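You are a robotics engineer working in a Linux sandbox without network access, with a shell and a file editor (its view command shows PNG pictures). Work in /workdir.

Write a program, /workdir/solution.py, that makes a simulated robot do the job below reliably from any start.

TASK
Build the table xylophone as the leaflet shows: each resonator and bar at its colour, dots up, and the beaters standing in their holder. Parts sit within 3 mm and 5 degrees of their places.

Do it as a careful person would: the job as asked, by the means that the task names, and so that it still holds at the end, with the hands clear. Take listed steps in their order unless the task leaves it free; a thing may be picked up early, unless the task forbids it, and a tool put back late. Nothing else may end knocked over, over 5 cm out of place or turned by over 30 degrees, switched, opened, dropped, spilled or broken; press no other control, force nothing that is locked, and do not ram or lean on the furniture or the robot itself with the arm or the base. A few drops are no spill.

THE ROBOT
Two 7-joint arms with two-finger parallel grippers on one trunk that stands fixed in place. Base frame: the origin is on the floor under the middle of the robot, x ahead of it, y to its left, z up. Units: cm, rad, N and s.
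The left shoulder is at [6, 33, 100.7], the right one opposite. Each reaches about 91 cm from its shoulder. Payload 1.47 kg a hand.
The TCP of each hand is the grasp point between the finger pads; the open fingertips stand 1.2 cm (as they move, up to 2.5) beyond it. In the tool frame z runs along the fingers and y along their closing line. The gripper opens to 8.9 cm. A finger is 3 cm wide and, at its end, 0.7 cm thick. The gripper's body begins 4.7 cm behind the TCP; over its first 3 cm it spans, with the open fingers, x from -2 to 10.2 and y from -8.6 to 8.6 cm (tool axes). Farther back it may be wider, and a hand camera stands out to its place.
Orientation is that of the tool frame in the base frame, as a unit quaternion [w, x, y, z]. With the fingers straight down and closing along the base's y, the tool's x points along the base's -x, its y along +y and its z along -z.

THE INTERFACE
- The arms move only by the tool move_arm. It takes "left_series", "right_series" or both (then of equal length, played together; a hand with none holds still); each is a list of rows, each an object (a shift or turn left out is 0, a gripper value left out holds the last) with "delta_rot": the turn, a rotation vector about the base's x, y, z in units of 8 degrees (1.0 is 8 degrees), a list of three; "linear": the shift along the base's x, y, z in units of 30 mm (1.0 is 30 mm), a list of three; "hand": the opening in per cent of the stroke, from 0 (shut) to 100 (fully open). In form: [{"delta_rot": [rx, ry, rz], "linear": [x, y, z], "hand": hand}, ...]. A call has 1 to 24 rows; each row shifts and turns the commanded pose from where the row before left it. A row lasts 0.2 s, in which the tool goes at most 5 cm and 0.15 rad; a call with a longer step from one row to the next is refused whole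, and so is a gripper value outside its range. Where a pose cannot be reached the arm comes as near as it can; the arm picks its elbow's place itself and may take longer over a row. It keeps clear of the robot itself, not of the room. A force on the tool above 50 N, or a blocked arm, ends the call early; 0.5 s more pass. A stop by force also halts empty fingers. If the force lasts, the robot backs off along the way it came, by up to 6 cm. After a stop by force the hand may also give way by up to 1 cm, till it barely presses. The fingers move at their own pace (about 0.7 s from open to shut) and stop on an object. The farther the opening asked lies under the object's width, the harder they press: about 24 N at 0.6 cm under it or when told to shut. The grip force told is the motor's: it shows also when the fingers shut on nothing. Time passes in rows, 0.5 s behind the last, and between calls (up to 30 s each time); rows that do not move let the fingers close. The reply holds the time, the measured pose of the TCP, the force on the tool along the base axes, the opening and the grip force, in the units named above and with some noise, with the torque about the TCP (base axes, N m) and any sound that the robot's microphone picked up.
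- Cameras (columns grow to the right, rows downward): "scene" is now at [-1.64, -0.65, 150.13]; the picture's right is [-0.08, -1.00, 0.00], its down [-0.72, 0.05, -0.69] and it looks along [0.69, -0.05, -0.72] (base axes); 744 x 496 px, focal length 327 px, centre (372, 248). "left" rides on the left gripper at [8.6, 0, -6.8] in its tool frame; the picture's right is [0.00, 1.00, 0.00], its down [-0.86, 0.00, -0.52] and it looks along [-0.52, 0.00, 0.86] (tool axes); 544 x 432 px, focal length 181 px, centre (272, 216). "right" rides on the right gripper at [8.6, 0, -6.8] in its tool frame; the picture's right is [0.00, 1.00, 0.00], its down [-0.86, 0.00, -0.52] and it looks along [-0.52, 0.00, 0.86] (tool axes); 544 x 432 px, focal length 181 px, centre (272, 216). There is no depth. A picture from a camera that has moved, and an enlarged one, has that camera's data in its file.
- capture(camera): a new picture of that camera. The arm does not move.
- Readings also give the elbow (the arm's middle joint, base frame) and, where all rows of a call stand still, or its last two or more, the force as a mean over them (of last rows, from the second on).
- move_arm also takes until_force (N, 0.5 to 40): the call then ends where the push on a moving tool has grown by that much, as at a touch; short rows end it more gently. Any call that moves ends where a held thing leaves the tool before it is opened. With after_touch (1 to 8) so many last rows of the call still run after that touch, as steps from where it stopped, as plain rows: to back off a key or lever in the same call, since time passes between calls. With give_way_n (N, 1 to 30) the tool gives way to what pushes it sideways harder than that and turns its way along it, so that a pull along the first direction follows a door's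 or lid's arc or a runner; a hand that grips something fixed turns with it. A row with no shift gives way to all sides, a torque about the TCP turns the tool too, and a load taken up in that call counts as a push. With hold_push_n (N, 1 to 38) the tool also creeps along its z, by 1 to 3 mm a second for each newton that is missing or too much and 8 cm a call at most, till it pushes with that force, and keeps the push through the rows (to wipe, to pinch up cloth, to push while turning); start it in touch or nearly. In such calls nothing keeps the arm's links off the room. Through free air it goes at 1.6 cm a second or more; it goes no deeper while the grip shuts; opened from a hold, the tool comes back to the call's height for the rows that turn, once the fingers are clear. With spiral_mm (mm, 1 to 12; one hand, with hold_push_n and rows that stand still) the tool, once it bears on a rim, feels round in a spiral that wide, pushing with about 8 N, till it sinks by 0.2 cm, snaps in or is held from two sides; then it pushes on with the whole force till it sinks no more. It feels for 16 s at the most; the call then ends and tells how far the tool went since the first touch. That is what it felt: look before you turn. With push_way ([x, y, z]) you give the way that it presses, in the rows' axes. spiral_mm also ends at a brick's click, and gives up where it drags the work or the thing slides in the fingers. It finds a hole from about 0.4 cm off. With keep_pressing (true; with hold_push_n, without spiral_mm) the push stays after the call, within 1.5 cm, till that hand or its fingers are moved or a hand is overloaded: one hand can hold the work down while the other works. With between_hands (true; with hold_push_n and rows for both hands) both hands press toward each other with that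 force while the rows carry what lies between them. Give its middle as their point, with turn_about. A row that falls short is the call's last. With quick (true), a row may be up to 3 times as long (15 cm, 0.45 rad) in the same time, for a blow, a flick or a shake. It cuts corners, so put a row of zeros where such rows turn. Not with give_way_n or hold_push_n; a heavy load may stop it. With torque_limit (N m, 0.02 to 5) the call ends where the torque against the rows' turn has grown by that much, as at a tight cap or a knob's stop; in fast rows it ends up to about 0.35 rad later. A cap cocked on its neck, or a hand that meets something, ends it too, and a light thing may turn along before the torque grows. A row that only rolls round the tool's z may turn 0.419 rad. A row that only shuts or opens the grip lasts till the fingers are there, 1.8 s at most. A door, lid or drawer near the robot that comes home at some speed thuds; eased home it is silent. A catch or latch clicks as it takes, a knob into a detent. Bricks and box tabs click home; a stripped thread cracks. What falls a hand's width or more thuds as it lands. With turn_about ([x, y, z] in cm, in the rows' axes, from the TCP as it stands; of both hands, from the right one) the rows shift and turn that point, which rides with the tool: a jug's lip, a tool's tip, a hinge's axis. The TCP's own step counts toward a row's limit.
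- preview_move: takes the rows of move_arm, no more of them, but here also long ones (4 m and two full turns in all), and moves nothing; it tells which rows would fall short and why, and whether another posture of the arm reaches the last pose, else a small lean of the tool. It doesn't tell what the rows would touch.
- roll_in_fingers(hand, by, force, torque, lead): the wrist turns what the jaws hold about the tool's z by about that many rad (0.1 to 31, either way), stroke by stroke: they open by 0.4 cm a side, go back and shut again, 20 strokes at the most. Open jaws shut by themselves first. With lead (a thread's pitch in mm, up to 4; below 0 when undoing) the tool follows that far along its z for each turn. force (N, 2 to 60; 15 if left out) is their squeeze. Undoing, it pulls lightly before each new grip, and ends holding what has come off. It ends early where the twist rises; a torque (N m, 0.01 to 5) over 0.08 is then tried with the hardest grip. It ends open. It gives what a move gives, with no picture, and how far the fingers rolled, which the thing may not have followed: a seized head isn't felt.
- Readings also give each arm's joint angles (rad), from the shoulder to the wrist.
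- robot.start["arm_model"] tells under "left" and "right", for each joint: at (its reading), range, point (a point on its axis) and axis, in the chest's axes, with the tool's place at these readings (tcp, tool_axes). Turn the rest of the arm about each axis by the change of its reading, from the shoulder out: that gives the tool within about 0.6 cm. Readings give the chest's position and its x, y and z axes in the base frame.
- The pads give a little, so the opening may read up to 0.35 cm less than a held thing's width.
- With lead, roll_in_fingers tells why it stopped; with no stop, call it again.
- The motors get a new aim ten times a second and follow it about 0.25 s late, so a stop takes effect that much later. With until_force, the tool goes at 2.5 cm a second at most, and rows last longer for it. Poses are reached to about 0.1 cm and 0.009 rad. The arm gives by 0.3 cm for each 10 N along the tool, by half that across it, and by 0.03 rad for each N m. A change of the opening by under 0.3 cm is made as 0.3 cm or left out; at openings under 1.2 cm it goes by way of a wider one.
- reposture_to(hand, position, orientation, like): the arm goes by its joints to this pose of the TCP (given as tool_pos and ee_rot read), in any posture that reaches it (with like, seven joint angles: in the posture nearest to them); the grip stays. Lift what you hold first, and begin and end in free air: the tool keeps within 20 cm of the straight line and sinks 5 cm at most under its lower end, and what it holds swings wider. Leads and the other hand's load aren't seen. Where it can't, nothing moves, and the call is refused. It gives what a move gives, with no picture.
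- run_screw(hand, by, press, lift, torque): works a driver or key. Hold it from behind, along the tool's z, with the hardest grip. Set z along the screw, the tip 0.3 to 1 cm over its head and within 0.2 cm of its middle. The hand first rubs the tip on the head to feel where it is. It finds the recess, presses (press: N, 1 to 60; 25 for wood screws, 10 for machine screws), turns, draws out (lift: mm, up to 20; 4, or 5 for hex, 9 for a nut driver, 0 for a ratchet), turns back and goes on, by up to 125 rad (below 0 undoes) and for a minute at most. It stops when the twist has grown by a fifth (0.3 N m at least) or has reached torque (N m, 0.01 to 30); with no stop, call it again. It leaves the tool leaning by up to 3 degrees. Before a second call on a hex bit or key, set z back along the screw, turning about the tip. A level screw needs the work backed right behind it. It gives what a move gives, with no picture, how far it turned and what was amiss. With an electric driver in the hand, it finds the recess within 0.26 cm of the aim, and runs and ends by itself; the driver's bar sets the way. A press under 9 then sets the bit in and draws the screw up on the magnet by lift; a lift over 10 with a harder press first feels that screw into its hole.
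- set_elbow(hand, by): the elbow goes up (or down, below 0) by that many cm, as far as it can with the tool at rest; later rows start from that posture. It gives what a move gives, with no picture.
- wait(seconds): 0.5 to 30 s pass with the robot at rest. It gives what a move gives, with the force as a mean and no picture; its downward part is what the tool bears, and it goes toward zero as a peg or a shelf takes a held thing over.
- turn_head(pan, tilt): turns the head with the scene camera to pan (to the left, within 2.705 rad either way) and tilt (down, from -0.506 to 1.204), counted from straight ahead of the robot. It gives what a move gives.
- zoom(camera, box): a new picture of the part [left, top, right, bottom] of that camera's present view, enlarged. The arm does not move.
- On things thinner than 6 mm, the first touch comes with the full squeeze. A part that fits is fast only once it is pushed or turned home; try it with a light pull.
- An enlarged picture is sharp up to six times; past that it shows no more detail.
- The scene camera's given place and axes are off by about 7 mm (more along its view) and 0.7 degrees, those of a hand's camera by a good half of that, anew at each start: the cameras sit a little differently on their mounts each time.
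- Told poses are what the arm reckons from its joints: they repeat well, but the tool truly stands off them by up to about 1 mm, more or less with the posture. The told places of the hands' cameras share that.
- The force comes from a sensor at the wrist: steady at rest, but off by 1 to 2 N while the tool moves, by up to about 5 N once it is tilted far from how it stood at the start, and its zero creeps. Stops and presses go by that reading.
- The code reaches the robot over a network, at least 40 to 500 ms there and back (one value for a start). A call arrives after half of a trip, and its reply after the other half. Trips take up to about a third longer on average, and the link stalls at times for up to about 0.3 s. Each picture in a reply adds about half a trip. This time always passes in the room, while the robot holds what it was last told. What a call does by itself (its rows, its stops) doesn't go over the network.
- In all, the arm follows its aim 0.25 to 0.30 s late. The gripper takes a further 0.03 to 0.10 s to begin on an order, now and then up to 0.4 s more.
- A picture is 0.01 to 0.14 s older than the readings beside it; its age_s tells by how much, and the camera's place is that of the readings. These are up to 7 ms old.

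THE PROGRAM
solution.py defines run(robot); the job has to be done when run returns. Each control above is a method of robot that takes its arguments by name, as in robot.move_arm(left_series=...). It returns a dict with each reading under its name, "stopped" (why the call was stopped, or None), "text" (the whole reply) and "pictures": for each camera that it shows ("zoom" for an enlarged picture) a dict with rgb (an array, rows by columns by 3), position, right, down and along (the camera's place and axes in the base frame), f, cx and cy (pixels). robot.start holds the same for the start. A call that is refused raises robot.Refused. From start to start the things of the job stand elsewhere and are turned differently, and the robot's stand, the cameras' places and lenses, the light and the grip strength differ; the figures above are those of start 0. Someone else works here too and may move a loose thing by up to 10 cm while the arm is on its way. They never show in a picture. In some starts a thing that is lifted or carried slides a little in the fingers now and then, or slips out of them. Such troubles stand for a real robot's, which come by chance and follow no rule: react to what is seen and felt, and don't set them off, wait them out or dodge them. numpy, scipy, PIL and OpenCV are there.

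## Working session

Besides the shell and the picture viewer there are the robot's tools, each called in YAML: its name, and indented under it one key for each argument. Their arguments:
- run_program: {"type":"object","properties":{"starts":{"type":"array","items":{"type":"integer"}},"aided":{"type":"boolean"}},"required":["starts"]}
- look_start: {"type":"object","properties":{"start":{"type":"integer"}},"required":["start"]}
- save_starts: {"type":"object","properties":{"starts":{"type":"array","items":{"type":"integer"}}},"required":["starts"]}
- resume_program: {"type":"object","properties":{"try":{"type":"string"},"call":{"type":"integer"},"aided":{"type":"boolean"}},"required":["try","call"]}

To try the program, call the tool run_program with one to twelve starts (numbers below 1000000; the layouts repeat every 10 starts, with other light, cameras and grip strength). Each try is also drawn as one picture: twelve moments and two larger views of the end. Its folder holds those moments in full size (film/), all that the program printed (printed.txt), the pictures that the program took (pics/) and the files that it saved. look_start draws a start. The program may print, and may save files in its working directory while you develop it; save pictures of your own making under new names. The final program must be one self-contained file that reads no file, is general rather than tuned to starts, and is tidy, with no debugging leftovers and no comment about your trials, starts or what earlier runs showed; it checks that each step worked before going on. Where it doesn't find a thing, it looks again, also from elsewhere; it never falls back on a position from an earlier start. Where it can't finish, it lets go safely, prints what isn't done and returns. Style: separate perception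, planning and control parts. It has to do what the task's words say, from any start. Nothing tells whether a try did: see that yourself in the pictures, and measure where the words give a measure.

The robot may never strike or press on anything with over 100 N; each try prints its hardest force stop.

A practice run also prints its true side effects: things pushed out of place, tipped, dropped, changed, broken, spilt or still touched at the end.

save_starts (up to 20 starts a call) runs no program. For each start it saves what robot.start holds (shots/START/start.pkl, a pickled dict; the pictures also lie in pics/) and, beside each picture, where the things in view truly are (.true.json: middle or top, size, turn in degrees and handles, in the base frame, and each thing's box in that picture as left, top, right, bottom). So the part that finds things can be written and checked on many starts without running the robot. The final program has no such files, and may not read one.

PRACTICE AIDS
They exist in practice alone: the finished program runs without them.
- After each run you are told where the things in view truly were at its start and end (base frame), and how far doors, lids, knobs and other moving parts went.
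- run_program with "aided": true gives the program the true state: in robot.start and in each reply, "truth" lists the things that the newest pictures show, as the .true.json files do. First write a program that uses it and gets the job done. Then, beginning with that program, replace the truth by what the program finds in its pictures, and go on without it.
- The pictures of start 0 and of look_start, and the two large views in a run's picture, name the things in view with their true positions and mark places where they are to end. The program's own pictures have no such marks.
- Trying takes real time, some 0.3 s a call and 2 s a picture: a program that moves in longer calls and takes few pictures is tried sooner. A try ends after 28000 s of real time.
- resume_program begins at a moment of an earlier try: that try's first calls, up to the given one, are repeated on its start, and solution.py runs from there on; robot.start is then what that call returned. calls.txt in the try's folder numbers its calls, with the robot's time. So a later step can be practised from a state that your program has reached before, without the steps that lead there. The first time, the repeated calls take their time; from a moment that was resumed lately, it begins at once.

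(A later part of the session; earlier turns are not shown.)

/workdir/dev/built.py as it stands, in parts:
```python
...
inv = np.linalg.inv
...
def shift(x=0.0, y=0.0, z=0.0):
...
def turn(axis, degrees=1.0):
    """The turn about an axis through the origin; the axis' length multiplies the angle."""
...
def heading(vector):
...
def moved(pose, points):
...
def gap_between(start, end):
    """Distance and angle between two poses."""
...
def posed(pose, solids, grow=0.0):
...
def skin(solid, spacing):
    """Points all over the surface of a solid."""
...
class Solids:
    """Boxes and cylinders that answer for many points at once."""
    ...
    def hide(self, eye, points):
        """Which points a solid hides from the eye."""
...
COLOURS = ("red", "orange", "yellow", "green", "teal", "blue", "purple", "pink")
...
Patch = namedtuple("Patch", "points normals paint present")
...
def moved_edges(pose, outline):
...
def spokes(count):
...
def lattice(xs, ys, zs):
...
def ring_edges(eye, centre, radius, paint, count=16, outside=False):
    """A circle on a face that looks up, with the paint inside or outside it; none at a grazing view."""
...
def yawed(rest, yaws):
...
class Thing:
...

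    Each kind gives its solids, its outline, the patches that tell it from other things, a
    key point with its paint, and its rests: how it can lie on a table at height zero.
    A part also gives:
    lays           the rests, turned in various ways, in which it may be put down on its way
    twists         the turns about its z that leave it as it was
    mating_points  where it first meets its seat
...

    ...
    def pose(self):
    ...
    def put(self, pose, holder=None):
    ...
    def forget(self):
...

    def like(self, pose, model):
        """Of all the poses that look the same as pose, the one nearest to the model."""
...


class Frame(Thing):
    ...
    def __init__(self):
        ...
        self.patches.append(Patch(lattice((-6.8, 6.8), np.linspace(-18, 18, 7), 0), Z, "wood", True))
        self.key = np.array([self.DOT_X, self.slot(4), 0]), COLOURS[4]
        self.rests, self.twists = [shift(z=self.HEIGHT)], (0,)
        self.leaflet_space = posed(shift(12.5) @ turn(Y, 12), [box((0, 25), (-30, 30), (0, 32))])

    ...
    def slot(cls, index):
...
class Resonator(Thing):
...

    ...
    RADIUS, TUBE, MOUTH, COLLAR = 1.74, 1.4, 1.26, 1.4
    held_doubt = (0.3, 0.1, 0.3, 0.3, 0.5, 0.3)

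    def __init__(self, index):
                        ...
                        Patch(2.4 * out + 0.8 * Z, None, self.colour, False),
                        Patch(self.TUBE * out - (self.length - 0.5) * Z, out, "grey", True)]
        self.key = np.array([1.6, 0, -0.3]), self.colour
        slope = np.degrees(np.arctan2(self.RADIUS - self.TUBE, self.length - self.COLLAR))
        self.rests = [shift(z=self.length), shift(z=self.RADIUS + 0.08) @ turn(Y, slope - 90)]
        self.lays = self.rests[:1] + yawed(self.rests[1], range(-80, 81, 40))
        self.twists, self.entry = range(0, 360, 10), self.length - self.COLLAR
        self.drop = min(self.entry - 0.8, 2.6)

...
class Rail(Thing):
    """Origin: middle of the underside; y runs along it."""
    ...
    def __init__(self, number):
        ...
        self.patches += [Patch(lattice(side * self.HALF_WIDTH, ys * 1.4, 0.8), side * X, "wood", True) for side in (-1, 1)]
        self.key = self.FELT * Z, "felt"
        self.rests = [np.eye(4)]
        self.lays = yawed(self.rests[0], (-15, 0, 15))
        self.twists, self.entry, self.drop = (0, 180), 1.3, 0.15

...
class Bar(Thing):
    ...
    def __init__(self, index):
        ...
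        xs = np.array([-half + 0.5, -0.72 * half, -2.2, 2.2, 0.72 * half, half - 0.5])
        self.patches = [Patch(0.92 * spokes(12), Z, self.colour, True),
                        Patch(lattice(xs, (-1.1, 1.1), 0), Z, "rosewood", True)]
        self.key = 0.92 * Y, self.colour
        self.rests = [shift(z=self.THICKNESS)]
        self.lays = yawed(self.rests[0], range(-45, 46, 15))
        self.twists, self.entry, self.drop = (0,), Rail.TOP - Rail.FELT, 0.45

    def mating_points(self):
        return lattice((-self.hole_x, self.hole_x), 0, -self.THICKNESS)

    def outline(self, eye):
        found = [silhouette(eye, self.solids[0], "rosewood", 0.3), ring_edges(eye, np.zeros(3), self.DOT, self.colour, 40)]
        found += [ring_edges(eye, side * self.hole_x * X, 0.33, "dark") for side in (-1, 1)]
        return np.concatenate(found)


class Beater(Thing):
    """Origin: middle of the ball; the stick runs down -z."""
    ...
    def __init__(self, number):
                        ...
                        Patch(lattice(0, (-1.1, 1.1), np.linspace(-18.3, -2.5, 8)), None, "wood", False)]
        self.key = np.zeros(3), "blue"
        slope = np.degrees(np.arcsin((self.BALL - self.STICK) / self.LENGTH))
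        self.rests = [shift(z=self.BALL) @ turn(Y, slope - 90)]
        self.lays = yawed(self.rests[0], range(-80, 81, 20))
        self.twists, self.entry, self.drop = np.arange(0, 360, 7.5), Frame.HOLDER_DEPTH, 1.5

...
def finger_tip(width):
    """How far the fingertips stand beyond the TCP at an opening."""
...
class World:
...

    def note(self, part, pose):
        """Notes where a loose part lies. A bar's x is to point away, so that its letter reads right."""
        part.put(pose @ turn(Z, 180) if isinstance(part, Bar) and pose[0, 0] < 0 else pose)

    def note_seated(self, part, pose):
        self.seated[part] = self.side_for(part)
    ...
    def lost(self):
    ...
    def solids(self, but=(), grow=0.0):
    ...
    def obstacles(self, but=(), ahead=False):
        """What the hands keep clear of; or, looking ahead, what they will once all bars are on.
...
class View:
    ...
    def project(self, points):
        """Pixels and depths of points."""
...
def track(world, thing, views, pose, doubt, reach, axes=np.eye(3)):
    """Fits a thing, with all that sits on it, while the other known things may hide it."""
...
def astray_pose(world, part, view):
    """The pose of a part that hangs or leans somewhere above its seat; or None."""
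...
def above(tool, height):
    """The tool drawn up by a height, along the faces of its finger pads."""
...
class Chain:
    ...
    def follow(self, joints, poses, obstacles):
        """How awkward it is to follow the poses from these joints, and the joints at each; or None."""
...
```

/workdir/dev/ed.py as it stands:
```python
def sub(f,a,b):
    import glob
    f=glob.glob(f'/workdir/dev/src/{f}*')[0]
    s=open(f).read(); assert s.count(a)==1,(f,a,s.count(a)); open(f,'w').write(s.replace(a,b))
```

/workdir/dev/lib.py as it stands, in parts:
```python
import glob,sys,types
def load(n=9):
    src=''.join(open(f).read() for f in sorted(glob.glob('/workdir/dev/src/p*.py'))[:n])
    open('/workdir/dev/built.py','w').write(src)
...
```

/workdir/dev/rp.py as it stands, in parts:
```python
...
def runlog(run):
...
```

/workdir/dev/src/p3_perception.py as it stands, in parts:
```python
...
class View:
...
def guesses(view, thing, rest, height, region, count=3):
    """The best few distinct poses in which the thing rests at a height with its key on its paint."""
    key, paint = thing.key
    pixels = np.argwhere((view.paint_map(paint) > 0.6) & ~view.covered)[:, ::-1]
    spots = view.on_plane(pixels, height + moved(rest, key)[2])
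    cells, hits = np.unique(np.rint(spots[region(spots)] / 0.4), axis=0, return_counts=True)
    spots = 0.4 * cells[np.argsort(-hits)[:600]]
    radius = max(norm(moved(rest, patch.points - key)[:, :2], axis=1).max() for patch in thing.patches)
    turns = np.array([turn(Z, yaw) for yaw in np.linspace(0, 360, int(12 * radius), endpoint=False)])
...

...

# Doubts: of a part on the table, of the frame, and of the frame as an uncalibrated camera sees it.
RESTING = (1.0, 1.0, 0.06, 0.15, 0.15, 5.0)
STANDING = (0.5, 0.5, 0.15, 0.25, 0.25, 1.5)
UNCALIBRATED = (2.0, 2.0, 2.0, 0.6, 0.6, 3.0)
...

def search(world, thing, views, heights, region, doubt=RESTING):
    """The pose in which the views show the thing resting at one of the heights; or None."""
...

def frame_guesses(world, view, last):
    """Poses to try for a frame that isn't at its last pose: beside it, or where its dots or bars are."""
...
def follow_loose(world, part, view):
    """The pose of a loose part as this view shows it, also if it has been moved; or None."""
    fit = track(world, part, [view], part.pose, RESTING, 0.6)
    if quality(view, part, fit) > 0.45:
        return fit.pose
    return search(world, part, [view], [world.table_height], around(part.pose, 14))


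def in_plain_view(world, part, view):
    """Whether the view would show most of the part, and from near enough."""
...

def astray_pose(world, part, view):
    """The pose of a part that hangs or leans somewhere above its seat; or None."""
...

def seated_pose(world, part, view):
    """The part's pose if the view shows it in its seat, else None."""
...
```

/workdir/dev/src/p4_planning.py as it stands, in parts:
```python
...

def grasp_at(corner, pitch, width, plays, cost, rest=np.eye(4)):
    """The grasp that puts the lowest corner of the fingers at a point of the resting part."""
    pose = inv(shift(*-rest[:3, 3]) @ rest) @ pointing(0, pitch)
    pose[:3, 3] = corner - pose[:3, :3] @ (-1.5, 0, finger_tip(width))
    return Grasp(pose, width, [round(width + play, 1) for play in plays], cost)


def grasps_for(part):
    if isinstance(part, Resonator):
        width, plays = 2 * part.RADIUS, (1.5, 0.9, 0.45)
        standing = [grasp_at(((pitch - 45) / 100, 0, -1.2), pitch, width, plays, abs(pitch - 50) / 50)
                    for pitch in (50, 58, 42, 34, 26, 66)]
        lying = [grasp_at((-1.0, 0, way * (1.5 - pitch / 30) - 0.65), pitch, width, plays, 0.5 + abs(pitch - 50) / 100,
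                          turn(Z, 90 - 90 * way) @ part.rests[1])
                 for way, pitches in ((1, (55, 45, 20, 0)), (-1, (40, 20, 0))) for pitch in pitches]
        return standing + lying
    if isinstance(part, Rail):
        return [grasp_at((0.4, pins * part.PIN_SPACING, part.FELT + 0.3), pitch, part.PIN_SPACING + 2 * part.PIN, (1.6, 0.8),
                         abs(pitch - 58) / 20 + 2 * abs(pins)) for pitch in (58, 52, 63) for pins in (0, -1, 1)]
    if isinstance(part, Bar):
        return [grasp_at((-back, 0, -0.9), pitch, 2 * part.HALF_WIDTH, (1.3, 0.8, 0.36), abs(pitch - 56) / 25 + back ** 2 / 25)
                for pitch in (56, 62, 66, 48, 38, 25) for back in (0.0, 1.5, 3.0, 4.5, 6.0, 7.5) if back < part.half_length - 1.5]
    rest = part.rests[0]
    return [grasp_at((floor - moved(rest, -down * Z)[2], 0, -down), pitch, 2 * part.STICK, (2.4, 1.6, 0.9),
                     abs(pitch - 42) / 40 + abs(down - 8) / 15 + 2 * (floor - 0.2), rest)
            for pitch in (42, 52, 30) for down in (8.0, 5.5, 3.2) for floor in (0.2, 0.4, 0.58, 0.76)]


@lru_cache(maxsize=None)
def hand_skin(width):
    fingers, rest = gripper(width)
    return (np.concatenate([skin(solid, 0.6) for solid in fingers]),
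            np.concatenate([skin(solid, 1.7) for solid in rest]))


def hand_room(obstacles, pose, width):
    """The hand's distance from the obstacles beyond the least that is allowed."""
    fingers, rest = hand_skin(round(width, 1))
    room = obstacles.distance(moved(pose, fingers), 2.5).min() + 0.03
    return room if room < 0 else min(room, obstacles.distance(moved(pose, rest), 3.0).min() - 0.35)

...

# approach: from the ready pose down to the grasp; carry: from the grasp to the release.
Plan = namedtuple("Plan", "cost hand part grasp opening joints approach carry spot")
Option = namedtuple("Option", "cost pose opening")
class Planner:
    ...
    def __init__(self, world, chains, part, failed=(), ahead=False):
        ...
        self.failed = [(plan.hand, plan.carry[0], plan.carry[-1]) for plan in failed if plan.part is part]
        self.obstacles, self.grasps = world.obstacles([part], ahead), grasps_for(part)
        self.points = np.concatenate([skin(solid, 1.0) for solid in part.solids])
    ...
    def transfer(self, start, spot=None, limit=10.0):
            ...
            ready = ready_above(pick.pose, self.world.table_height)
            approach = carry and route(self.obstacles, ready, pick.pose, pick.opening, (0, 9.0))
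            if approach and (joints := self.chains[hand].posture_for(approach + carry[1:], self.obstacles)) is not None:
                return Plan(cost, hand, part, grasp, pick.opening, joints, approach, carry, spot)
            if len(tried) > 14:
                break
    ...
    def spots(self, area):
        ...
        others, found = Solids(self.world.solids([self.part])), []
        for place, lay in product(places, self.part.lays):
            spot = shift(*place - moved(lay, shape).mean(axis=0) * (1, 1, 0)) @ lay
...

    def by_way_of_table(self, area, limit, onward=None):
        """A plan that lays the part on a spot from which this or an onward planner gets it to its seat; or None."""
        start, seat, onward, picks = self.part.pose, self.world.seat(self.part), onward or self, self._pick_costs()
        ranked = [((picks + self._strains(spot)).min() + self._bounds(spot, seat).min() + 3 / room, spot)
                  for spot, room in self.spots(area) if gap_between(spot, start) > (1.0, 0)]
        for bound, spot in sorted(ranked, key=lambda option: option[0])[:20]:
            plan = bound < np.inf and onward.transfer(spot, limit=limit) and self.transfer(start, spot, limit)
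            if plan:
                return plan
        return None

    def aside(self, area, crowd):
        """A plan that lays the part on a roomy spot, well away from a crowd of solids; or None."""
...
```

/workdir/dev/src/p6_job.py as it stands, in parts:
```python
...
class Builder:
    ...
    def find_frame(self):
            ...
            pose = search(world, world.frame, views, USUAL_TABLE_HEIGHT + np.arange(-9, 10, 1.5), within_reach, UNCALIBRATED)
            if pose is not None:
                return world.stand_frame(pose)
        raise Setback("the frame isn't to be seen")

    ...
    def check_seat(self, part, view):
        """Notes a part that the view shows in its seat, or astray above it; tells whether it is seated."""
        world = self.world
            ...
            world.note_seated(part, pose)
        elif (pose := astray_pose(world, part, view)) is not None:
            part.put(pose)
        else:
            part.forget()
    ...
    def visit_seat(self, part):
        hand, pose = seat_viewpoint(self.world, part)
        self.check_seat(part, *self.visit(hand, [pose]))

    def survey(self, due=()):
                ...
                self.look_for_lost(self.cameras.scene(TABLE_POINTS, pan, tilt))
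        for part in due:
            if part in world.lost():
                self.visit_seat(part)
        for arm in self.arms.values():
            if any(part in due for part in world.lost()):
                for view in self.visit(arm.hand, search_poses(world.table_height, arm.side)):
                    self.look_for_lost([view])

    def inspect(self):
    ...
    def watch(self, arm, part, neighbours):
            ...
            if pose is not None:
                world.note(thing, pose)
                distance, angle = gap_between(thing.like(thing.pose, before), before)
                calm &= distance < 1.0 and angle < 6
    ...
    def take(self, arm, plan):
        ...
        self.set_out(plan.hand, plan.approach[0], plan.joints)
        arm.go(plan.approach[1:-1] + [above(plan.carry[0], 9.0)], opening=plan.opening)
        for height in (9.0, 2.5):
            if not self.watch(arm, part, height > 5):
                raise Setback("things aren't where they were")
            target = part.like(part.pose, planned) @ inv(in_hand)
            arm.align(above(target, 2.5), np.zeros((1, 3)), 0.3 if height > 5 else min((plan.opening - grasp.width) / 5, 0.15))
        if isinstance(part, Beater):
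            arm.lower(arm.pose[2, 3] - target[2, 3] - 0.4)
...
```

```bash
cd /workdir/dev; python3 - <<'E'
from ed import sub
sub('p6','''        """Takes the held part back the way it came."""
        way = plan.carry[1:-1]
        last = np.argmin([gap_between(arm.pose, pose)[0] for pose in way])
        arm.follow([above(arm.aim, max(way[last][2, 3] - arm.pose[2, 3], 0))], CAREFUL)
        arm.follow(way[last::-1] + [above(plan.carry[0], 2.0)])
        self.lay(arm, plan, plan.carry[0] @ inv(plan.grasp.pose))
''','''        """Takes a part that is still held back the way it came; failing that, sets it down on the spot."""
        *way, last = plan.carry[1:-1]
        rise = above(arm.aim, max(last[2, 3] - arm.pose[2, 3], 0))
        if self.holds(arm, plan) and arm.follow([rise, *way[::-1], above(plan.carry[0], 2.0)], CAREFUL):
            return self.lay(arm, plan, plan.carry[0] @ inv(plan.grasp.pose))
        if self.holds(arm, plan):
            arm.lower(arm.pose[2, 3] - self.world.table_height, 3.0)
            arm.grip(plan.opening)
        plan.part.forget()
''')
sub('p6','''            if part.holder is arm and self.holds(arm, plan):
                self.put_back(arm, plan)
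            elif part.holder is arm:
                part.forget()
''','''            if part.holder is arm:
                self.put_back(arm, plan)
''')
E
cat > t38.py <<'E'
# held-resonator fit bias at the first aim look
from rp import *
import built
def cases(runs,cls='Resonator'):
    for r in runs:
        d,L=runlog(r); looks=[l for l in L['looks'] if l['cam']!='scene']
        for a,b in zip(looks,looks[1:]):
            h=b['cam']
            if any(t[1]==h for t in b['things']) and not any(t[1]==h for t in a['things']):
                w,arms,v=moment(r,b['call']); p=next(p for p in w.parts if p.holder is arms[h])
                if type(p).__name__==cls: yield r,b['call'],w,p,v
RUNS=['021_start3%d'%i for i in range(10)]+['020_start27','020_start28','020_start29']
if __name__=='__main__':
    C=list(cases(RUNS)); import collections
    for name,doubt in (('now',(0.3,0.1,0.3,0.3,0.5,0.3)),('tight z',(0.3,0.1,0.05,0.3,0.5,0.3))):
        R=collections.defaultdict(list)
        for r,c,w,p,v in C:
            f=track(w,p,[v],p.pose,doubt,0.4,p.pose[:3,:3]); R[p.colour].append(np.r_[(inv(p.pose)@f.pose)[:3,3],f.support,f.count])
        print(name)
        for k in R: a=np.array(R[k]); print(f'  {k:7s}',len(a),np.median(a,axis=0),a.std(axis=0)[:3],a[:,2].min().round(2))
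    ims=[]
    for r,c,w,p,v in [x for x in C if x[0]=='021_start34'][:6]+[x for x in C if x[0]=='021_start36'][-2:]:
        f=track(w,p,[v],p.pose,(0.3,0.1,0.05,0.3,0.5,0.3),0.4,p.pose[:3,:3]); px=v.project(p.pose[:3,3])[0].astype(int)
        ims.append(overlay(v,[],[f],S=4,crop=(px[0]-40,px[1]-35,px[0]+40,px[1]+55)))
    mont(ims,4)
E
python3 t38.py
```

```text
now
  red     13 [ 0.01 -0.01 -0.14  0.97 87.  ] [0.03 0.02 0.1 ] -0.41
  orange  13 [ 0.01  0.   -0.13  0.92 83.  ] [0.02 0.03 0.08] -0.31
  yellow  13 [ 0.01 -0.03 -0.15  0.89 85.  ] [0.07 0.04 0.07] -0.23
  green   13 [-0.02 -0.   -0.05  0.88 80.  ] [0.22 0.03 0.08] -0.2
  teal    13 [-0.   -0.03 -0.02  0.79 70.  ] [0.03 0.04 0.11] -0.31
  blue    14 [-0.   -0.   -0.04  0.91 80.  ] [0.06 0.04 0.14] -0.43
  purple  14 [-0.01 -0.04  0.01  0.71 64.5 ] [0.06 0.04 0.07] -0.13
  pink    13 [ 0.03 -0.01 -0.01  0.81 71.  ] [0.05 0.04 0.1 ] -0.15
tight z
  red     13 [ 0.   -0.01 -0.04  0.97 87.  ] [0.02 0.02 0.02] -0.1
  orange  13 [ 0.01 -0.   -0.04  0.91 82.  ] [0.02 0.03 0.02] -0.08
  yellow  13 [ 0.01 -0.03 -0.04  0.9  79.  ] [0.07 0.04 0.02] -0.05
  green   13 [-0.02 -0.   -0.02  0.88 79.  ] [0.21 0.03 0.02] -0.05
  teal    13 [-0.01 -0.03 -0.01  0.77 70.  ] [0.03 0.03 0.02] -0.05
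  blue    14 [-0.01 -0.   -0.01  0.91 80.  ] [0.04 0.04 0.03] -0.07
  purple  14 [-0.01 -0.03  0.    0.68 63.  ] [0.06 0.05 0.01] -0.01
  pink    13 [ 0.03  0.01 -0.    0.8  70.  ] [0.05 0.05 0.02] -0.02
```

View /workdir/dev/m.png

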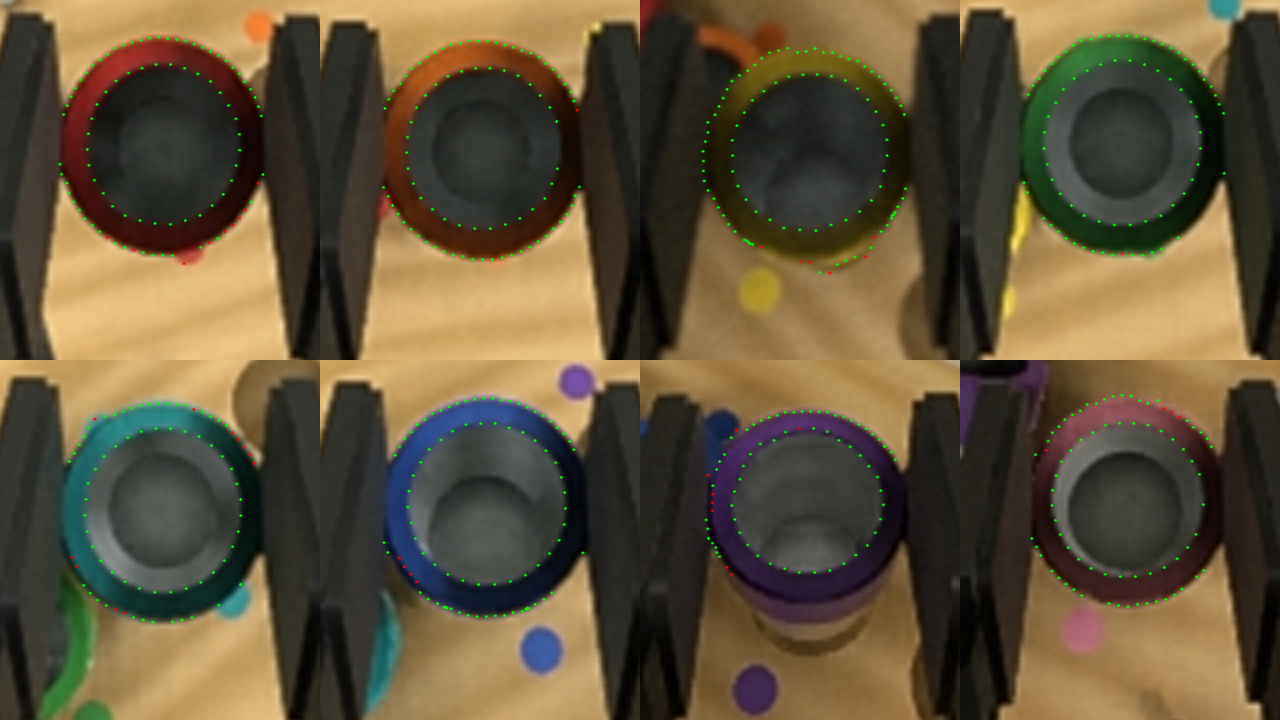

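```bash
cd /workdir/dev; python3 - <<'E'
from ed import sub
# ---- things
sub('p2','''    Each kind gives its solids, its outline, the patches that tell it from other things, a
    key point with its paint, and its rests: how it can lie on a table at height zero.
    A part also gives:
    lays           the rests, turned in various ways, in which it may be put down on its way
''','''    Each kind gives its solids, its outline, the patches that tell it from other things, key
    points with their paints (the last for when it isn't upright), and its rests: how it can
    lie on a table at height zero, the usual way first. A part also gives:
    lays           the rests, turned in various ways, in which it may be put down on its way
    halfway        those in which it is put down first when it is overturned
''')
sub('p2','''    def like(self, pose, model):''','''    def overturned(self):
        """Whether it takes two quarter turns, with a new grip between them, to right it."""
        return self.pose[2, 2] < -0.5

    def named_pose(self, pose):
        """Of the poses that can't be told apart in a picture, the one to take it for."""
        return pose

    def like(self, pose, model):''')
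sub('p2','''        self.key = np.array([self.DOT_X, self.slot(4), 0]), COLOURS[4]
''','''        self.keys = [(np.array([self.DOT_X, self.slot(4), 0]), COLOURS[4])]
''')
sub('p2','''    held_doubt = (0.3, 0.1, 0.3, 0.3, 0.5, 0.3)
''','''    held_doubt = (0.3, 0.1, 0.06, 0.3, 0.5, 0.3)
''')
sub('p2','''        self.key = np.array([1.6, 0, -0.3]), self.colour
''','''        self.keys = [(np.array([1.6, 0, -0.3]), self.colour)]
''')
sub('p2','''        self.rests = [shift(z=self.length), shift(z=self.RADIUS + 0.08) @ turn(Y, slope - 90)]
        self.lays = self.rests[:1] + yawed(self.rests[1], range(-80, 81, 40))
''','''        self.rests = [shift(z=self.length), shift(z=self.RADIUS + 0.08) @ turn(Y, slope - 90), turn(X, 180)]
        self.lays = self.rests[:1] + yawed(self.rests[1], range(-80, 81, 40))
        self.halfway = yawed(self.rests[1], range(0, 360, 30))
''')
sub('p2','''                        Patch(self.TUBE * out - (self.length - 0.5) * Z, out, "grey", True)]
''','''                        Patch(self.TUBE * out - (self.length - 0.5) * Z, out, "grey", True),
                        Patch(0.8 * out - self.length * Z, -Z, "grey", True)]
''')
sub('p2','''        self.key = self.FELT * Z, "felt"
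        self.rests = [np.eye(4)]
        self.lays = yawed(self.rests[0], (-15, 0, 15))
''','''        self.patches.append(Patch(lattice(0, ys * 1.3, 0), -Z, "wood", True))
        self.keys = [(self.FELT * Z, "felt"), (self.WOOD / 2 * Z, "wood")]
        self.rests = [np.eye(4), shift(z=self.HALF_WIDTH) @ turn(Y, -90)]
        self.lays, self.halfway = yawed(self.rests[0], (-15, 0, 15)), []
''')
sub('p2','''        self.patches = [Patch(0.92 * spokes(12), Z, self.colour, True),
                        Patch(lattice(xs, (-1.1, 1.1), 0), Z, "rosewood", True)]
        self.key = 0.92 * Y, self.colour
        self.rests = [shift(z=self.THICKNESS)]
        self.lays = yawed(self.rests[0], range(-45, 46, 15))
        self.twists, self.entry, self.drop = (0,), Rail.TOP - Rail.FELT, 0.45
''','''        self.patches = [Patch(0.92 * spokes(12), Z, self.colour, True),
                        Patch(lattice(xs, (-1.1, 1.1), 0), Z, "rosewood", True),
                        Patch(0.92 * spokes(12) - self.THICKNESS * Z, -Z, "rosewood", True),
                        Patch(lattice(xs, (-1.1, 1.1), -self.THICKNESS), -Z, "rosewood", True)]
        self.patches += [Patch(lattice(xs, side * self.HALF_WIDTH, -0.7), side * Y, "rosewood", True) for side in (-1, 1)]
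        self.keys = [(0.92 * Y, self.colour), (-self.THICKNESS / 2 * Z, "rosewood")]
        self.rests = [shift(z=self.THICKNESS), turn(X, 180), shift(z=self.HALF_WIDTH) @ turn(X, 90), shift(z=half) @ turn(Y, 90)]
        self.lays, self.halfway = yawed(self.rests[0], range(-45, 46, 15)), yawed(self.rests[3], range(0, 360, 30))
        self.twists, self.entry, self.drop = (0,), Rail.TOP - Rail.FELT, 0.45

    def overturned(self):
        return self.pose[2, 2] < 0.5 and abs(self.pose[2, 0]) < 0.7

    def named_pose(self, pose):
        """Its x is taken to point away, so that the letter reads right; on end, to point down."""
        return pose @ turn(Z, 180) if pose[0, 0] - 2 * round(pose[2, 0]) < 0 else pose
''')
sub('p2','''        found += [ring_edges(eye, side * self.hole_x * X, 0.33, "dark") for side in (-1, 1)]
        return''','''        for face, side in product((np.eye(4), shift(z=-self.THICKNESS) @ turn(X, 180)), (-1, 1)):
            found.append(moved_edges(face, ring_edges(moved(face, eye), side * self.hole_x * X, 0.33, "dark")))
        return''')
sub('p2','''        self.key = np.zeros(3), "blue"
''','''        self.keys = [(np.zeros(3), "blue")]
''')
sub('p2','''        self.lays = yawed(self.rests[0], range(-80, 81, 20))
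''','''        self.lays = self.halfway = yawed(self.rests[0], range(-80, 81, 20))
''')
sub('p2','''    def note(self, part, pose):
        """Notes where a loose part lies. A bar's x is to point away, so that its letter reads right."""
        part.put(pose @ turn(Z, 180) if isinstance(part, Bar) and pose[0, 0] < 0 else pose)

''','')
# ---- perception
sub('p3','''    key, paint = thing.key
''','''    key, paint = thing.keys[0 if rest[2, 2] > 0.5 else -1]
''')
sub('p3','''    spots = view.on_plane(pixels, height + moved(rest, key)[2])
    cells, hits = np.unique(np.rint(spots[region(spots)] / 0.4), axis=0, return_counts=True)
    spots = 0.4 * cells[np.argsort(-hits)[:600]]
''','''    level = height + moved(rest, key)[2]
    cells, hits = np.unique(np.rint(view.on_plane(pixels, level)[:, :2] / 0.4), axis=0, return_counts=True)
    spots = np.c_[0.4 * cells, np.full(len(cells), level)][np.argsort(-hits)]
    spots = spots[region(spots)][:600]
''')
sub('p3','''# Doubts: of a part on the table, of the frame, and of the frame as an uncalibrated camera sees it.
RESTING = (1.0, 1.0, 0.06, 0.15, 0.15, 5.0)
''','''# Doubts: of a part on the table or leaning, and of the frame, also as an uncalibrated camera sees it.
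RESTING = (1.0, 1.0, 0.06, 0.15, 0.15, 5.0)
LEANING = (1.0, 1.0, 0.7, 8.0, 8.0, 8.0)
''')
s=open('src/p3_perception.py').read()
a=s.index('def search(world'); b=s.index('def frame_guesses')
s=s[:a]+'''def vacant(world, thing, view, region):
    """Narrows a region to the spots that no other known thing fills or hides."""
    twins = [part for part in world.parts if part.kind == thing.kind and part is not thing and part.local is not None]
    others = world.solids([thing], 0.4) + [solid for part in twins for solid in posed(part.pose, part.solids, 1.0)]
    return lambda spots: region(spots) & ~Solids(others).hide(view.eye, spots) if others else region(spots)


def search(world, thing, views, heights, region, doubt=RESTING):
    """The pose in which the views show the thing resting at one of the heights; or None."""
    found = []
    for rest in thing.rests:
        for view in views:
            free = vacant(world, thing, view, region)
            options = [guess for height in heights for guess in guesses(view, thing, rest, height, free)]
            for _, pose in sorted(options, key=lambda guess: -guess[0])[:3]:
                fit = track(world, thing, [view], pose, doubt, 0.7)
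                found.append((quality(view, thing, fit), fit))
        if any(merit > 0.8 for merit, _ in found):
            break
    found = [(merit * np.sqrt(fit.count), fit.pose) for merit, fit in found if merit > 0.45]
    return thing.named_pose(max(found, key=lambda option: option[0])[1]) if found else None


def search_leaning(world, part, views, more_views):
    """The pose of a part that lies on or leans against something: guessed in some views, fitted in all; or None."""
    tilts = [turn(axis, angle) for axis in (X, Y) for angle in (0, 15, 35, 60, 90, 120, 150, 175)][1:]
    poses = [pose for view, tilt, height in product(views, tilts, world.table_height + np.arange(0.5, 18, 1.2))
             for _, pose in guesses(view, part, tilt, height, vacant(world, part, view, within_reach), 1)]
    if not poses:
        return None
    views = views + more_views
    scores = sum(agreement(view, part, np.array(poses)) for view in views)
    fits = [track(world, part, views, poses[index], LEANING, 1.2) for index in np.argsort(-scores)[:8]]
    best = max(fits, key=lambda fit: fit.support * fit.count)
    return part.named_pose(best.pose) if best.support > 0.5 and best.count > 60 else None


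'''+s[b:]
a=s.index('def astray_pose'); b=s.index('def seated_pose')
s=s[:a]+s[b:]
open('src/p3_perception.py','w').write(s)
sub('p3','''    fit = track(world, part, [view], part.pose, RESTING, 0.6)
    if quality(view, part, fit) > 0.45:
        return fit.pose
''','''    fit = track(world, part, [view], part.pose, RESTING, 0.6)
    if fit.support < 0.7:
        leaning = track(world, part, [view], part.pose, LEANING, 0.8)
        fit = leaning if leaning.support > fit.support + 0.2 else fit
    if quality(view, part, fit) > 0.45:
        return fit.pose
''')
# ---- planning
s=open('src/p4_planning.py').read()
a=s.index('def grasp_at('); b=s.index('@lru_cache(maxsize=None)\ndef hand_skin')
s=s[:a]+'''def grasp_at(corner, pitch, width, plays, cost, rest=np.eye(4)):
    """The grasp that puts the lowest corner of the fingers at a point, while the part is in the given pose."""
    pose = shift(*corner) @ pointing(0, pitch) @ shift(np.copysign(1.5, pitch), 0, -finger_tip(width))
    return Grasp(inv(rest) @ pose, width, [round(width + play, 1) for play in plays], cost)


def resonator_grasps(part):
    """By the collar, standing or lying; overturned, by the end of the tube."""
    width, plays = 2 * part.RADIUS, (1.5, 0.9, 0.45)
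    if part.overturned():
        return [grasp_at(((0.3 - 1.5 * np.cos(np.radians(pitch))) * np.sign(pitch), 0, part.length - 2.2), pitch,
                         2 * part.TUBE, (2.2, 1.5), abs(pitch - 58) / 100, part.rests[2]) for pitch in (58, 65, -20, -30)]
    standing = [grasp_at(((pitch - 45) / 100, 0, -1.2), pitch, width, plays, abs(pitch - 50) / 50)
                for pitch in (50, 58, 42, 34, 26, 66)]
    lying = [grasp_at((pitch / 30 - 1.5 + 0.65 * way, 0, 0.8), pitch, width, plays, 0.5 + abs(pitch - 50) / 100,
                      turn(Z, 90 - 90 * way) @ part.rests[1])
             for way, pitches in ((1, (55, 45, 20, 0)), (-1, (40, 20, 0))) for pitch in pitches]
    return standing + lying


def rail_grasps(part):
    """By two neighbouring pins, whether these point up, towards the hand or away from it."""
    width, plays = part.PIN_SPACING + 2 * part.PIN, (1.6, 0.8)
    if part.pose[2, 2] > 0.7:
        ways = [(0.4, part.FELT + 0.3, pitch, np.eye(4)) for pitch in (58, 52, 63)]
    else:
        ways = [(x, 0.22, pitch, turn(Z, yaw) @ part.rests[1])
                for x, pitch, yaw in ((-2.6, 65, 0), (-2.8, 59, 0), (4.3, -30, 180), (4.7, -24, 180))]
    return [grasp_at((x, pins * part.PIN_SPACING, z), pitch, width, plays, abs(pitch % 90 - 58) / 20 + 2 * abs(pins), rest)
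            for x, z, pitch, rest in ways for pins in (0, -1, 1)]


def bar_grasps(part):
    """Across it, from the side of its dot; overturned, from the side that is on top."""
    roll = 90 * round(np.degrees(np.arctan2(part.pose[2, 1], part.pose[2, 2])) / 90) * part.overturned()
    centred = turn(X, roll) @ shift(z=part.THICKNESS / 2)
    if roll % 180:
        width, plays, floor = part.THICKNESS, (2.0, 1.3, 0.8), 0.0
    else:
        width, plays, floor = 2 * part.HALF_WIDTH, (1.3, 0.8, 0.36), part.THICKNESS / 2 - 0.9
    return [grasp_at((-back, 0, floor), pitch, width, plays, abs(pitch - 56) / 25 + back ** 2 / 25, centred)
            for pitch in (56, 62, 66, 48, 38, 25) for back in (0.0, 1.5, 3.0, 4.5, 6.0, 7.5) if back < part.half_length - 1.5]


def beater_grasps(part):
    """By the stick, with the fingertips as low as the things about it allow."""
    rest = part.rests[0]
    return [grasp_at((down, 0, floor), pitch, 2 * part.STICK, (2.4, 1.6, 0.9),
                     abs(pitch - 42) / 40 + abs(down - 8) / 15 + 2 * (floor - 0.2), rest)
            for pitch in (42, 52, 30) for down in (8.0, 5.5, 3.2) for floor in (0.2, 0.4, 0.58, 0.76)]


GRASPS = {Resonator: resonator_grasps, Rail: rail_grasps, Bar: bar_grasps, Beater: beater_grasps}


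'''+s[b:]
open('src/p4_planning.py','w').write(s)
sub('p4','world.obstacles([part], ahead), grasps_for(part)','world.obstacles([part], ahead), GRASPS[type(part)](part)')
sub('p4','''# approach: from the ready pose down to the grasp; carry: from the grasp to the release.
Plan = namedtuple("Plan", "cost hand part grasp opening joints approach carry spot")''','''# approach: from the ready pose to where the hand looks at the part; carry: from the grasp to the release.
Plan = namedtuple("Plan", "cost hand part grasp opening joints approach carry spot")''')
sub('p4','''            approach = carry and route(self.obstacles, ready, pick.pose, pick.opening, (0, 9.0))
            if approach and (joints := self.chains[hand].posture_for(approach + carry[1:], self.obstacles)) is not None:
                return Plan(cost, hand, part, grasp, pick.opening, joints, approach, carry, spot)
''','''            lift = max(9.0, moved(start, self.points)[:, 2].max() + 6.0 - pick.pose[2, 3])
            approach = carry and route(self.obstacles, ready, pick.pose, pick.opening, (0, lift))
            if approach and (joints := self.chains[hand].posture_for(approach + carry[1:], self.obstacles)) is not None:
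                return Plan(cost, hand, part, grasp, pick.opening, joints, approach[:-1] + [above(pick.pose, lift)], carry, spot)
''')
sub('p4','''        for place, lay in product(places, self.part.lays):''','''        for place, lay in product(places, self.part.halfway if self.part.overturned() else self.part.lays):''')
sub('p4','''        """A plan that lays the part on a spot from which this or an onward planner gets it to its seat; or None."""
        start, seat, onward, picks = self.part.pose, self.world.seat(self.part), onward or self, self._pick_costs()
        ranked = [((picks + self._strains(spot)).min() + self._bounds(spot, seat).min() + 3 / room, spot)
                  for spot, room in self.spots(area) if gap_between(spot, start) > (1.0, 0)]
        for bound, spot in sorted(ranked, key=lambda option: option[0])[:20]:
            plan = bound < np.inf and onward.transfer(spot, limit=limit) and self.transfer(start, spot, limit)
            if plan:
                return plan
        return None
''','''        """A plan that lays the part on a spot from which a new grip gets it to its seat; or None."""
        part, picks = self.part, self._pick_costs()
        onward = Planner(self.world, self.chains, part, self.failed, ahead, part.rests[0])
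        start, seat = part.pose, self.world.seat(part)
        ranked = [((picks + self._strains(spot)).min() + onward.bounds(spot, seat).min() + 3 / room, spot)
                  for spot, room in self.spots(area) if gap_between(spot, start) > (1.0, 0)]
        for bound, spot in sorted(ranked, key=lambda option: option[0])[:20]:
            if bound < np.inf and (part.overturned(start) or onward.transfer(spot, limit=limit)):
                if plan := self.transfer(start, spot, limit):
                    return plan
        return None
''')
E
grep -n "overturned\|part.pose" src/p4_planning.py | cut -c1-150
```

```text
138:    """By the collar, standing or lying; overturned, by the end of the tube."""
140:    if part.overturned():
154:    if part.pose[2, 2] > 0.7:
164:    """Across it, from the side of its dot; overturned, from the side that is on top."""
165:    roll = 90 * round(np.degrees(np.arctan2(part.pose[2, 1], part.pose[2, 2])) / 90) * part.overturned()
331:        return np.array([[grasp.cost + min([option.cost for option in self._options(hand, index, self.part.pose)] + [np.inf])
372:        for place, lay in product(places, self.part.halfway if self.part.overturned() else self.part.lays):
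385:        start, seat = part.pose, self.world.seat(part)
389:            if bound < np.inf and (part.overturned(start) or onward.transfer(spot, limit=limit)):
396:        start, picks = self.part.pose, self._pick_costs()
408:            if plan := planner.transfer(planner.part.pose, limit=limit):
419:    if later.transfer(part.pose, limit=1.5):
426:    crowd = Solids([solid for part in parts for solid in posed(part.pose, part.solids)])
428:    gaps = [crowd.distance(moved(planner.part.pose, planner.points), 6.0).min() for planner in planners]
```

```bash
cd /workdir/dev; python3 - <<'E'
from ed import sub
s=open('src/p4_planning.py').read()
a=s.index('def resonator_grasps('); b=s.index('def beater_grasps')
s=s[:a]+'''def resonator_grasps(part):
    """By the collar when it stands or lies; by the end of the tube when it is overturned."""
    width, plays = 2 * part.RADIUS, (1.5, 0.9, 0.45)
    standing = [grasp_at(((pitch - 45) / 100, 0, -1.2), pitch, width, plays, abs(pitch - 50) / 50)
                for pitch in (50, 58, 42, 34, 26, 66)]
    lying = [grasp_at((pitch / 30 - 1.5 + 0.65 * way, 0, 0.8), pitch, width, plays, 0.5 + abs(pitch - 50) / 100,
                      turn(Z, 90 - 90 * way) @ part.rests[1])
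             for way, pitches in ((1, (55, 45, 20, 0)), (-1, (40, 20, 0))) for pitch in pitches]
    overturned = [grasp_at((x, 0, part.length - 2.2), pitch, 2 * part.TUBE, (2.2, 1.5), 0.5, part.rests[2])
                  for x, pitch in ((-0.5, 58), (-0.3, 65), (1.1, -20), (1.0, -30))]
    return standing + lying + overturned


def rail_grasps(part):
    """By two neighbouring pins, whether these point up, towards the hand or away from it."""
    ways = [(0.4, part.FELT + 0.3, pitch, abs(pitch - 58) / 20, np.eye(4)) for pitch in (58, 52, 63)]
    ways += [(x, 0.22, pitch, 2.0, turn(Z, yaw) @ part.rests[1])
             for x, pitch, yaw in ((-2.6, 65, 0), (-2.8, 59, 0), (4.3, -30, 180), (4.7, -24, 180))]
    return [grasp_at((x, pins * part.PIN_SPACING, z), pitch, part.PIN_SPACING + 2 * part.PIN, (1.6, 0.8), cost + 2 * abs(pins), rest)
            for x, z, pitch, cost, rest in ways for pins in (0, -1, 1)]


def bar_grasps(part):
    """Across it, with the hand over any of its four long faces."""
    flat, on_edge = (2 * part.HALF_WIDTH, (1.3, 0.8, 0.36)), (part.THICKNESS, (2.0, 1.3, 0.8))
    return [grasp_at((-back, 0, -0.2), pitch, *(on_edge if roll % 180 else flat), abs(pitch - 56) / 25 + back ** 2 / 25,
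                     turn(X, roll) @ shift(z=part.THICKNESS / 2))
            for roll in (0, 90, 180, 270) for pitch in (56, 62, 66, 48, 38, 25)
            for back in np.arange(0, min(part.half_length - 1.5, 8), 1.5)]


'''+s[b:]
a=s.index('    def by_way_of_table('); b=s.index('    def aside')
s=s[:a]+'''    def by_way_of_table(self, area, limit, onward=None):
        """A plan that lays the part on a spot from which this or an onward planner gets it to its seat; or None."""
        start, seat, onward, picks = self.part.pose, self.world.seat(self.part), onward or self, self._pick_costs()
        ranked = [((picks + self._strains(spot)).min() + min(self._bounds(spot, seat).min(), 20) + 3 / room, spot)
                  for spot, room in self.spots(area) if gap_between(spot, start) > (1.0, 0)]
        for bound, spot in sorted(ranked, key=lambda option: option[0])[:20]:
            if bound < np.inf and (self.part.overturned() or onward.transfer(spot, limit=limit)):
                if plan := self.transfer(start, spot, limit):
                    return plan
        return None

'''+s[b:]
open('src/p4_planning.py','w').write(s)
# ---- job
sub('p6','''            if pose is not None:
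                world.note(part, pose)
''','''            if pose is not None:
                part.put(pose)
''')
sub('p6','''                world.note(thing, pose)
                distance, angle = gap_between(thing.like(thing.pose, before), before)''','''                thing.put(pose)
                distance, angle = gap_between(thing.like(pose, before), before)''')
sub('p6','''        """Notes a part that the view shows in its seat, or astray above it; tells whether it is seated."""''','''        """Notes a part that the view shows in its seat, else counts it as lost; tells whether it is seated."""''')
sub('p6','''        elif (pose := astray_pose(world, part, view)) is not None:
            part.put(pose)
''','')
sub('p6','''        self.check_seat(part, *self.visit(hand, [pose]))
''','''        view, = self.visit(hand, [pose])
        self.check_seat(part, view)
        return view
''')
sub('p6','''        for part in due:
            if part in world.lost():
                self.visit_seat(part)
        for arm in self.arms.values():
            if any(part in due for part in world.lost()):
                for view in self.visit(arm.hand, search_poses(world.table_height, arm.side)):
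                    self.look_for_lost([view])
''','''        close_views = [self.visit_seat(part) for part in due if part in world.lost()]
        for arm in self.arms.values():
            if any(part in due for part in world.lost()):
                for view in self.visit(arm.hand, search_poses(world.table_height, arm.side)):
                    self.look_for_lost([view])
                    close_views.append(view)
        for part in due:
            if part in world.lost() and (pose := search_leaning(world, part, views, close_views)) is not None:
                part.put(pose)
''')
sub('p6','''        arm.go(plan.approach[1:-1] + [above(plan.carry[0], 9.0)], opening=plan.opening)
        for height in (9.0, 2.5):
            if not self.watch(arm, part, height > 5):
                raise Setback("things aren't where they were")
            target = part.like(part.pose, planned) @ inv(in_hand)
            arm.align(above(target, 2.5), np.zeros((1, 3)), 0.3 if height > 5 else min((plan.opening - grasp.width) / 5, 0.15))
''','''        arm.go(plan.approach[1:], opening=plan.opening)
        for close in (False, True):
            if not self.watch(arm, part, neighbours=not close):
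                raise Setback("things aren't where they were")
            target = part.like(part.pose, planned) @ inv(in_hand)
            arm.align(above(target, 2.5), np.zeros((1, 3)), min((plan.opening - grasp.width) / 5, 0.15) if close else 0.3)
''')
E
cat > t39.py <<'E'
# random odd-pose planning: t39.py SEED N kinds
from t9 import *
rng=np.random.default_rng(int(sys.argv[1]))
for n in range(int(sys.argv[2])):
    s=int(rng.integers(10,20)); w=world(s); kind=sys.argv[3+n%len(sys.argv[3:])]
    area=cv2.convexHull(np.concatenate([moved(p.pose,skin(p.solids[0],9))[:,:2] for p in w.parts+[w.frame]]).astype(np.float32))
    k=int(rng.integers(8))
    if kind=='res': p=w.resonators[k]; done=w.resonators[:k]; rest=p.rests[2]
    elif kind=='rail': rs=sorted(w.rails,key=lambda r:r.pose[0,3]); p=rs[k%2]; done=w.resonators+rs[:k%2]; rest=p.rests[1]
    else: p=w.bars[k]; done=w.resonators+w.rails+w.bars[:k]; rest=p.rests[1 if kind=='down' else 2]
    for q in done: seat(w,q)
    if kind in('down','edge'):
        for b in w.beaters:
            plan=plan_ahead(w,chains,b,area) if False else None
        for b,y in zip(w.beaters,(22,0)): b.put(shift(55,y,w.table_height)@turn(Z,80)@b.rests[0])
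    home=p.pose.copy(); S=Solids(w.solids([p])); pts=np.concatenate([skin(x,1) for x in p.solids])
    while True:
        pose=shift(*home[:2,3]+rng.normal(0,(2.5,5)),w.table_height)@turn(Z,rng.uniform(0,360) if kind=='res' else rng.normal(0,6 if kind=='rail' else 20)+180*rng.integers(2))@rest
        P=moved(pose,pts)
        if S.distance(P,1).min()>0.05 and P[:,0].min()>50: break
    p.put(p.named_pose(pose)); print(kind,s,p.name,p.pose[:3,3],round(heading(p.pose[:3,0 if kind!='rail' else 2])))
    for i in range(6):
        t=time.time(); plan=plan_next(w,chains,[p],area,[])
        if not plan: print('  FAIL',round(time.time()-t)); break
        show(plan,t)
        if plan.spot is None: break
        plan.part.put(plan.spot)
E
export OMP_NUM_THREADS=1; python3 t39.py 1 8 down edge > o1.txt & python3 t39.py 2 8 res rail > o2.txt; wait; cat o1.txt o2.txt | sed 's/  */ /g'
```

```text
down 14 teal bar [ 72.77 -45.64 73.94] -26
 teal bar r STAGE [ 58. -11.] c1.2/0.0 pick az-26 p56 r0 o4.5 place az90 p34 r0 lift10 1.3s
 teal bar l c1.1/0.0 pick az-90 p34 r0 o4.5 place az-1 p56 r0 lift14 0.6s
edge 13 purple bar [73.09 46.89 75.68] 7
 purple bar l STAGE [ 60. -11.] c1.2/0.3 pick az7 p48 r0 o3.4 place az0 p42 r0 lift6 13.7s
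 purple bar l c1.6/0.1 pick az-90 p34 r0 o4.5 place az5 p56 r0 lift14 0.5s
down 10 red bar [76.21 29.33 74.14] 1
 red bar l STAGE [63. 25.] c2.0/0.4 pick az1 p56 r-0 o4.5 place az60 p34 r0 lift18 1.1s
 red bar l c1.7/0.0 pick az-120 p34 r0 o4.5 place az-1 p56 r0 lift11 0.5s
edge 13 green bar [ 73.18 -27.65 75.68] 0
 green bar r STAGE [ 60. -11.] c0.6/0.0 pick az0 p56 r0 o3.4 place az30 p34 r0 lift8 0.9s
 green bar l c1.0/0.0 pick az-60 p34 r0 o4.5 place az5 p56 r0 lift14 0.4s
down 12 green bar [ 75.4 -28.35 73.96] 4
 green bar r STAGE [ 55. -11.] c1.3/0.0 pick az4 p56 r0 o4.5 place az90 p34 r0 lift10 1.0s
 green bar l c1.1/0.0 pick az-90 p34 r0 o4.5 place az-3 p56 r0 lift14 0.5s
edge 19 green bar [ 78.92 -22.78 75.6 ] 13
 green bar r STAGE [ 70. -19.] c0.9/0.1 pick az13 p56 r-0 o3.4 place az-30 p34 r0 lift16 1.2s
 green bar r c1.1/0.0 pick az60 p34 r0 o4.5 place az10 p56 r0 lift14 0.6s
down 15 purple bar [70.54 48.55 73.99] -25
 purple bar l STAGE [ 58. -13.] c1.2/0.0 pick az-25 p56 r0 o4.5 place az-90 p34 r0 lift8 1.3s
 purple bar r c1.3/0.0 pick az90 p34 r0 o4.5 place az1 p56 r0 lift14 0.6s
edge 12 teal bar [ 77.8 -53.75 75.56] -2
 teal bar r STAGE [ 60. -19.] c0.9/0.0 pick az-2 p56 r-0 o3.4 place az-30 p34 r0 lift8 1.2s
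 teal bar r c1.2/0.0 pick az60 p34 r0 o4.5 place az-3 p56 r0 lift14 0.5s
res 18 yellow resonator [ 65. -46.37 74.07] 33
 yellow resonatorr STAGE [ 56. -28.] c2.0/0.5 pick az-17 p65 r0 o5.0 place az120 p29 r-0 lift6 0.7s
 yellow resonatorr c1.5/0.3 pick az-60 p20 r0 o5.0 place az41 p66 r0 lift17 0.7s
rail 13 pin rail 2 [54.87 4.86 74.88] 178
 pin rail 2 l STAGE [55. 18.] c3.1/2.0 pick az-2 p59 r0 o6.2 place az0 p31 r0 lift12 1.8s
 pin rail 2 l c0.3/0.0 pick az-0 p58 r0 o6.2 place az2 p58 r0 lift12 0.7s
res 17 green resonator [55.08 47.78 74.01] -132
 green resonator l STAGE [ 55. -33.] c1.5/0.5 pick az38 p65 r-0 o5.0 place az-72 p31 r10 lift6 1.2s
 green resonator r c1.6/0.3 pick az90 p20 r0 o5.0 place az40 p66 r0 lift17 0.4s
rail 19 pin rail 1 [59.03 -3.2 74.8 ] 175
 pin rail 1 r STAGE [ 58. -24.] c3.1/2.0 pick az-5 p59 r0 o6.2 place az0 p31 r0 lift14 1.3s
 pin rail 1 r c0.2/0.0 pick az-0 p58 r0 o6.2 place az13 p58 r0 lift8 0.6s
res 13 teal resonator [ 62.23 -24.27 74.08] 115
 teal resonator r STAGE [ 60. -28.] c1.8/0.5 pick az5 p65 r-0 o5.0 place az90 p30 r-0 lift2 0.7s
 teal resonator r c1.5/0.3 pick az-90 p19 r0 o5.0 place az45 p66 r0 lift16 0.5s
rail 15 pin rail 2 [57.9 4.7 74.79] 1
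 beater 2 l STAGE [ 56. -28.] c2.7/1.1 pick az-75 p44 r-15 o1.7 place az-72 p43 r-7 lift3 1.8s
 beater 1 r STAGE [54. 31.] c2.4/0.7 pick az83 p43 r7 o1.7 place az40 p42 r0 lift3 1.7s
 FAIL 0
res 16 green resonator [59.55 45.97 74.07] -174
 green resonator l STAGE [ 58. -33.] c1.9/0.5 pick az36 p65 r-0 o5.0 place az-90 p29 r-0 lift6 2.5s
 green resonator r c1.6/0.3 pick az90 p20 r0 o5.0 place az41 p66 r0 lift17 0.7s
rail 18 pin rail 1 [52.1 -0.74 74.87] 1
 FAIL 1
```

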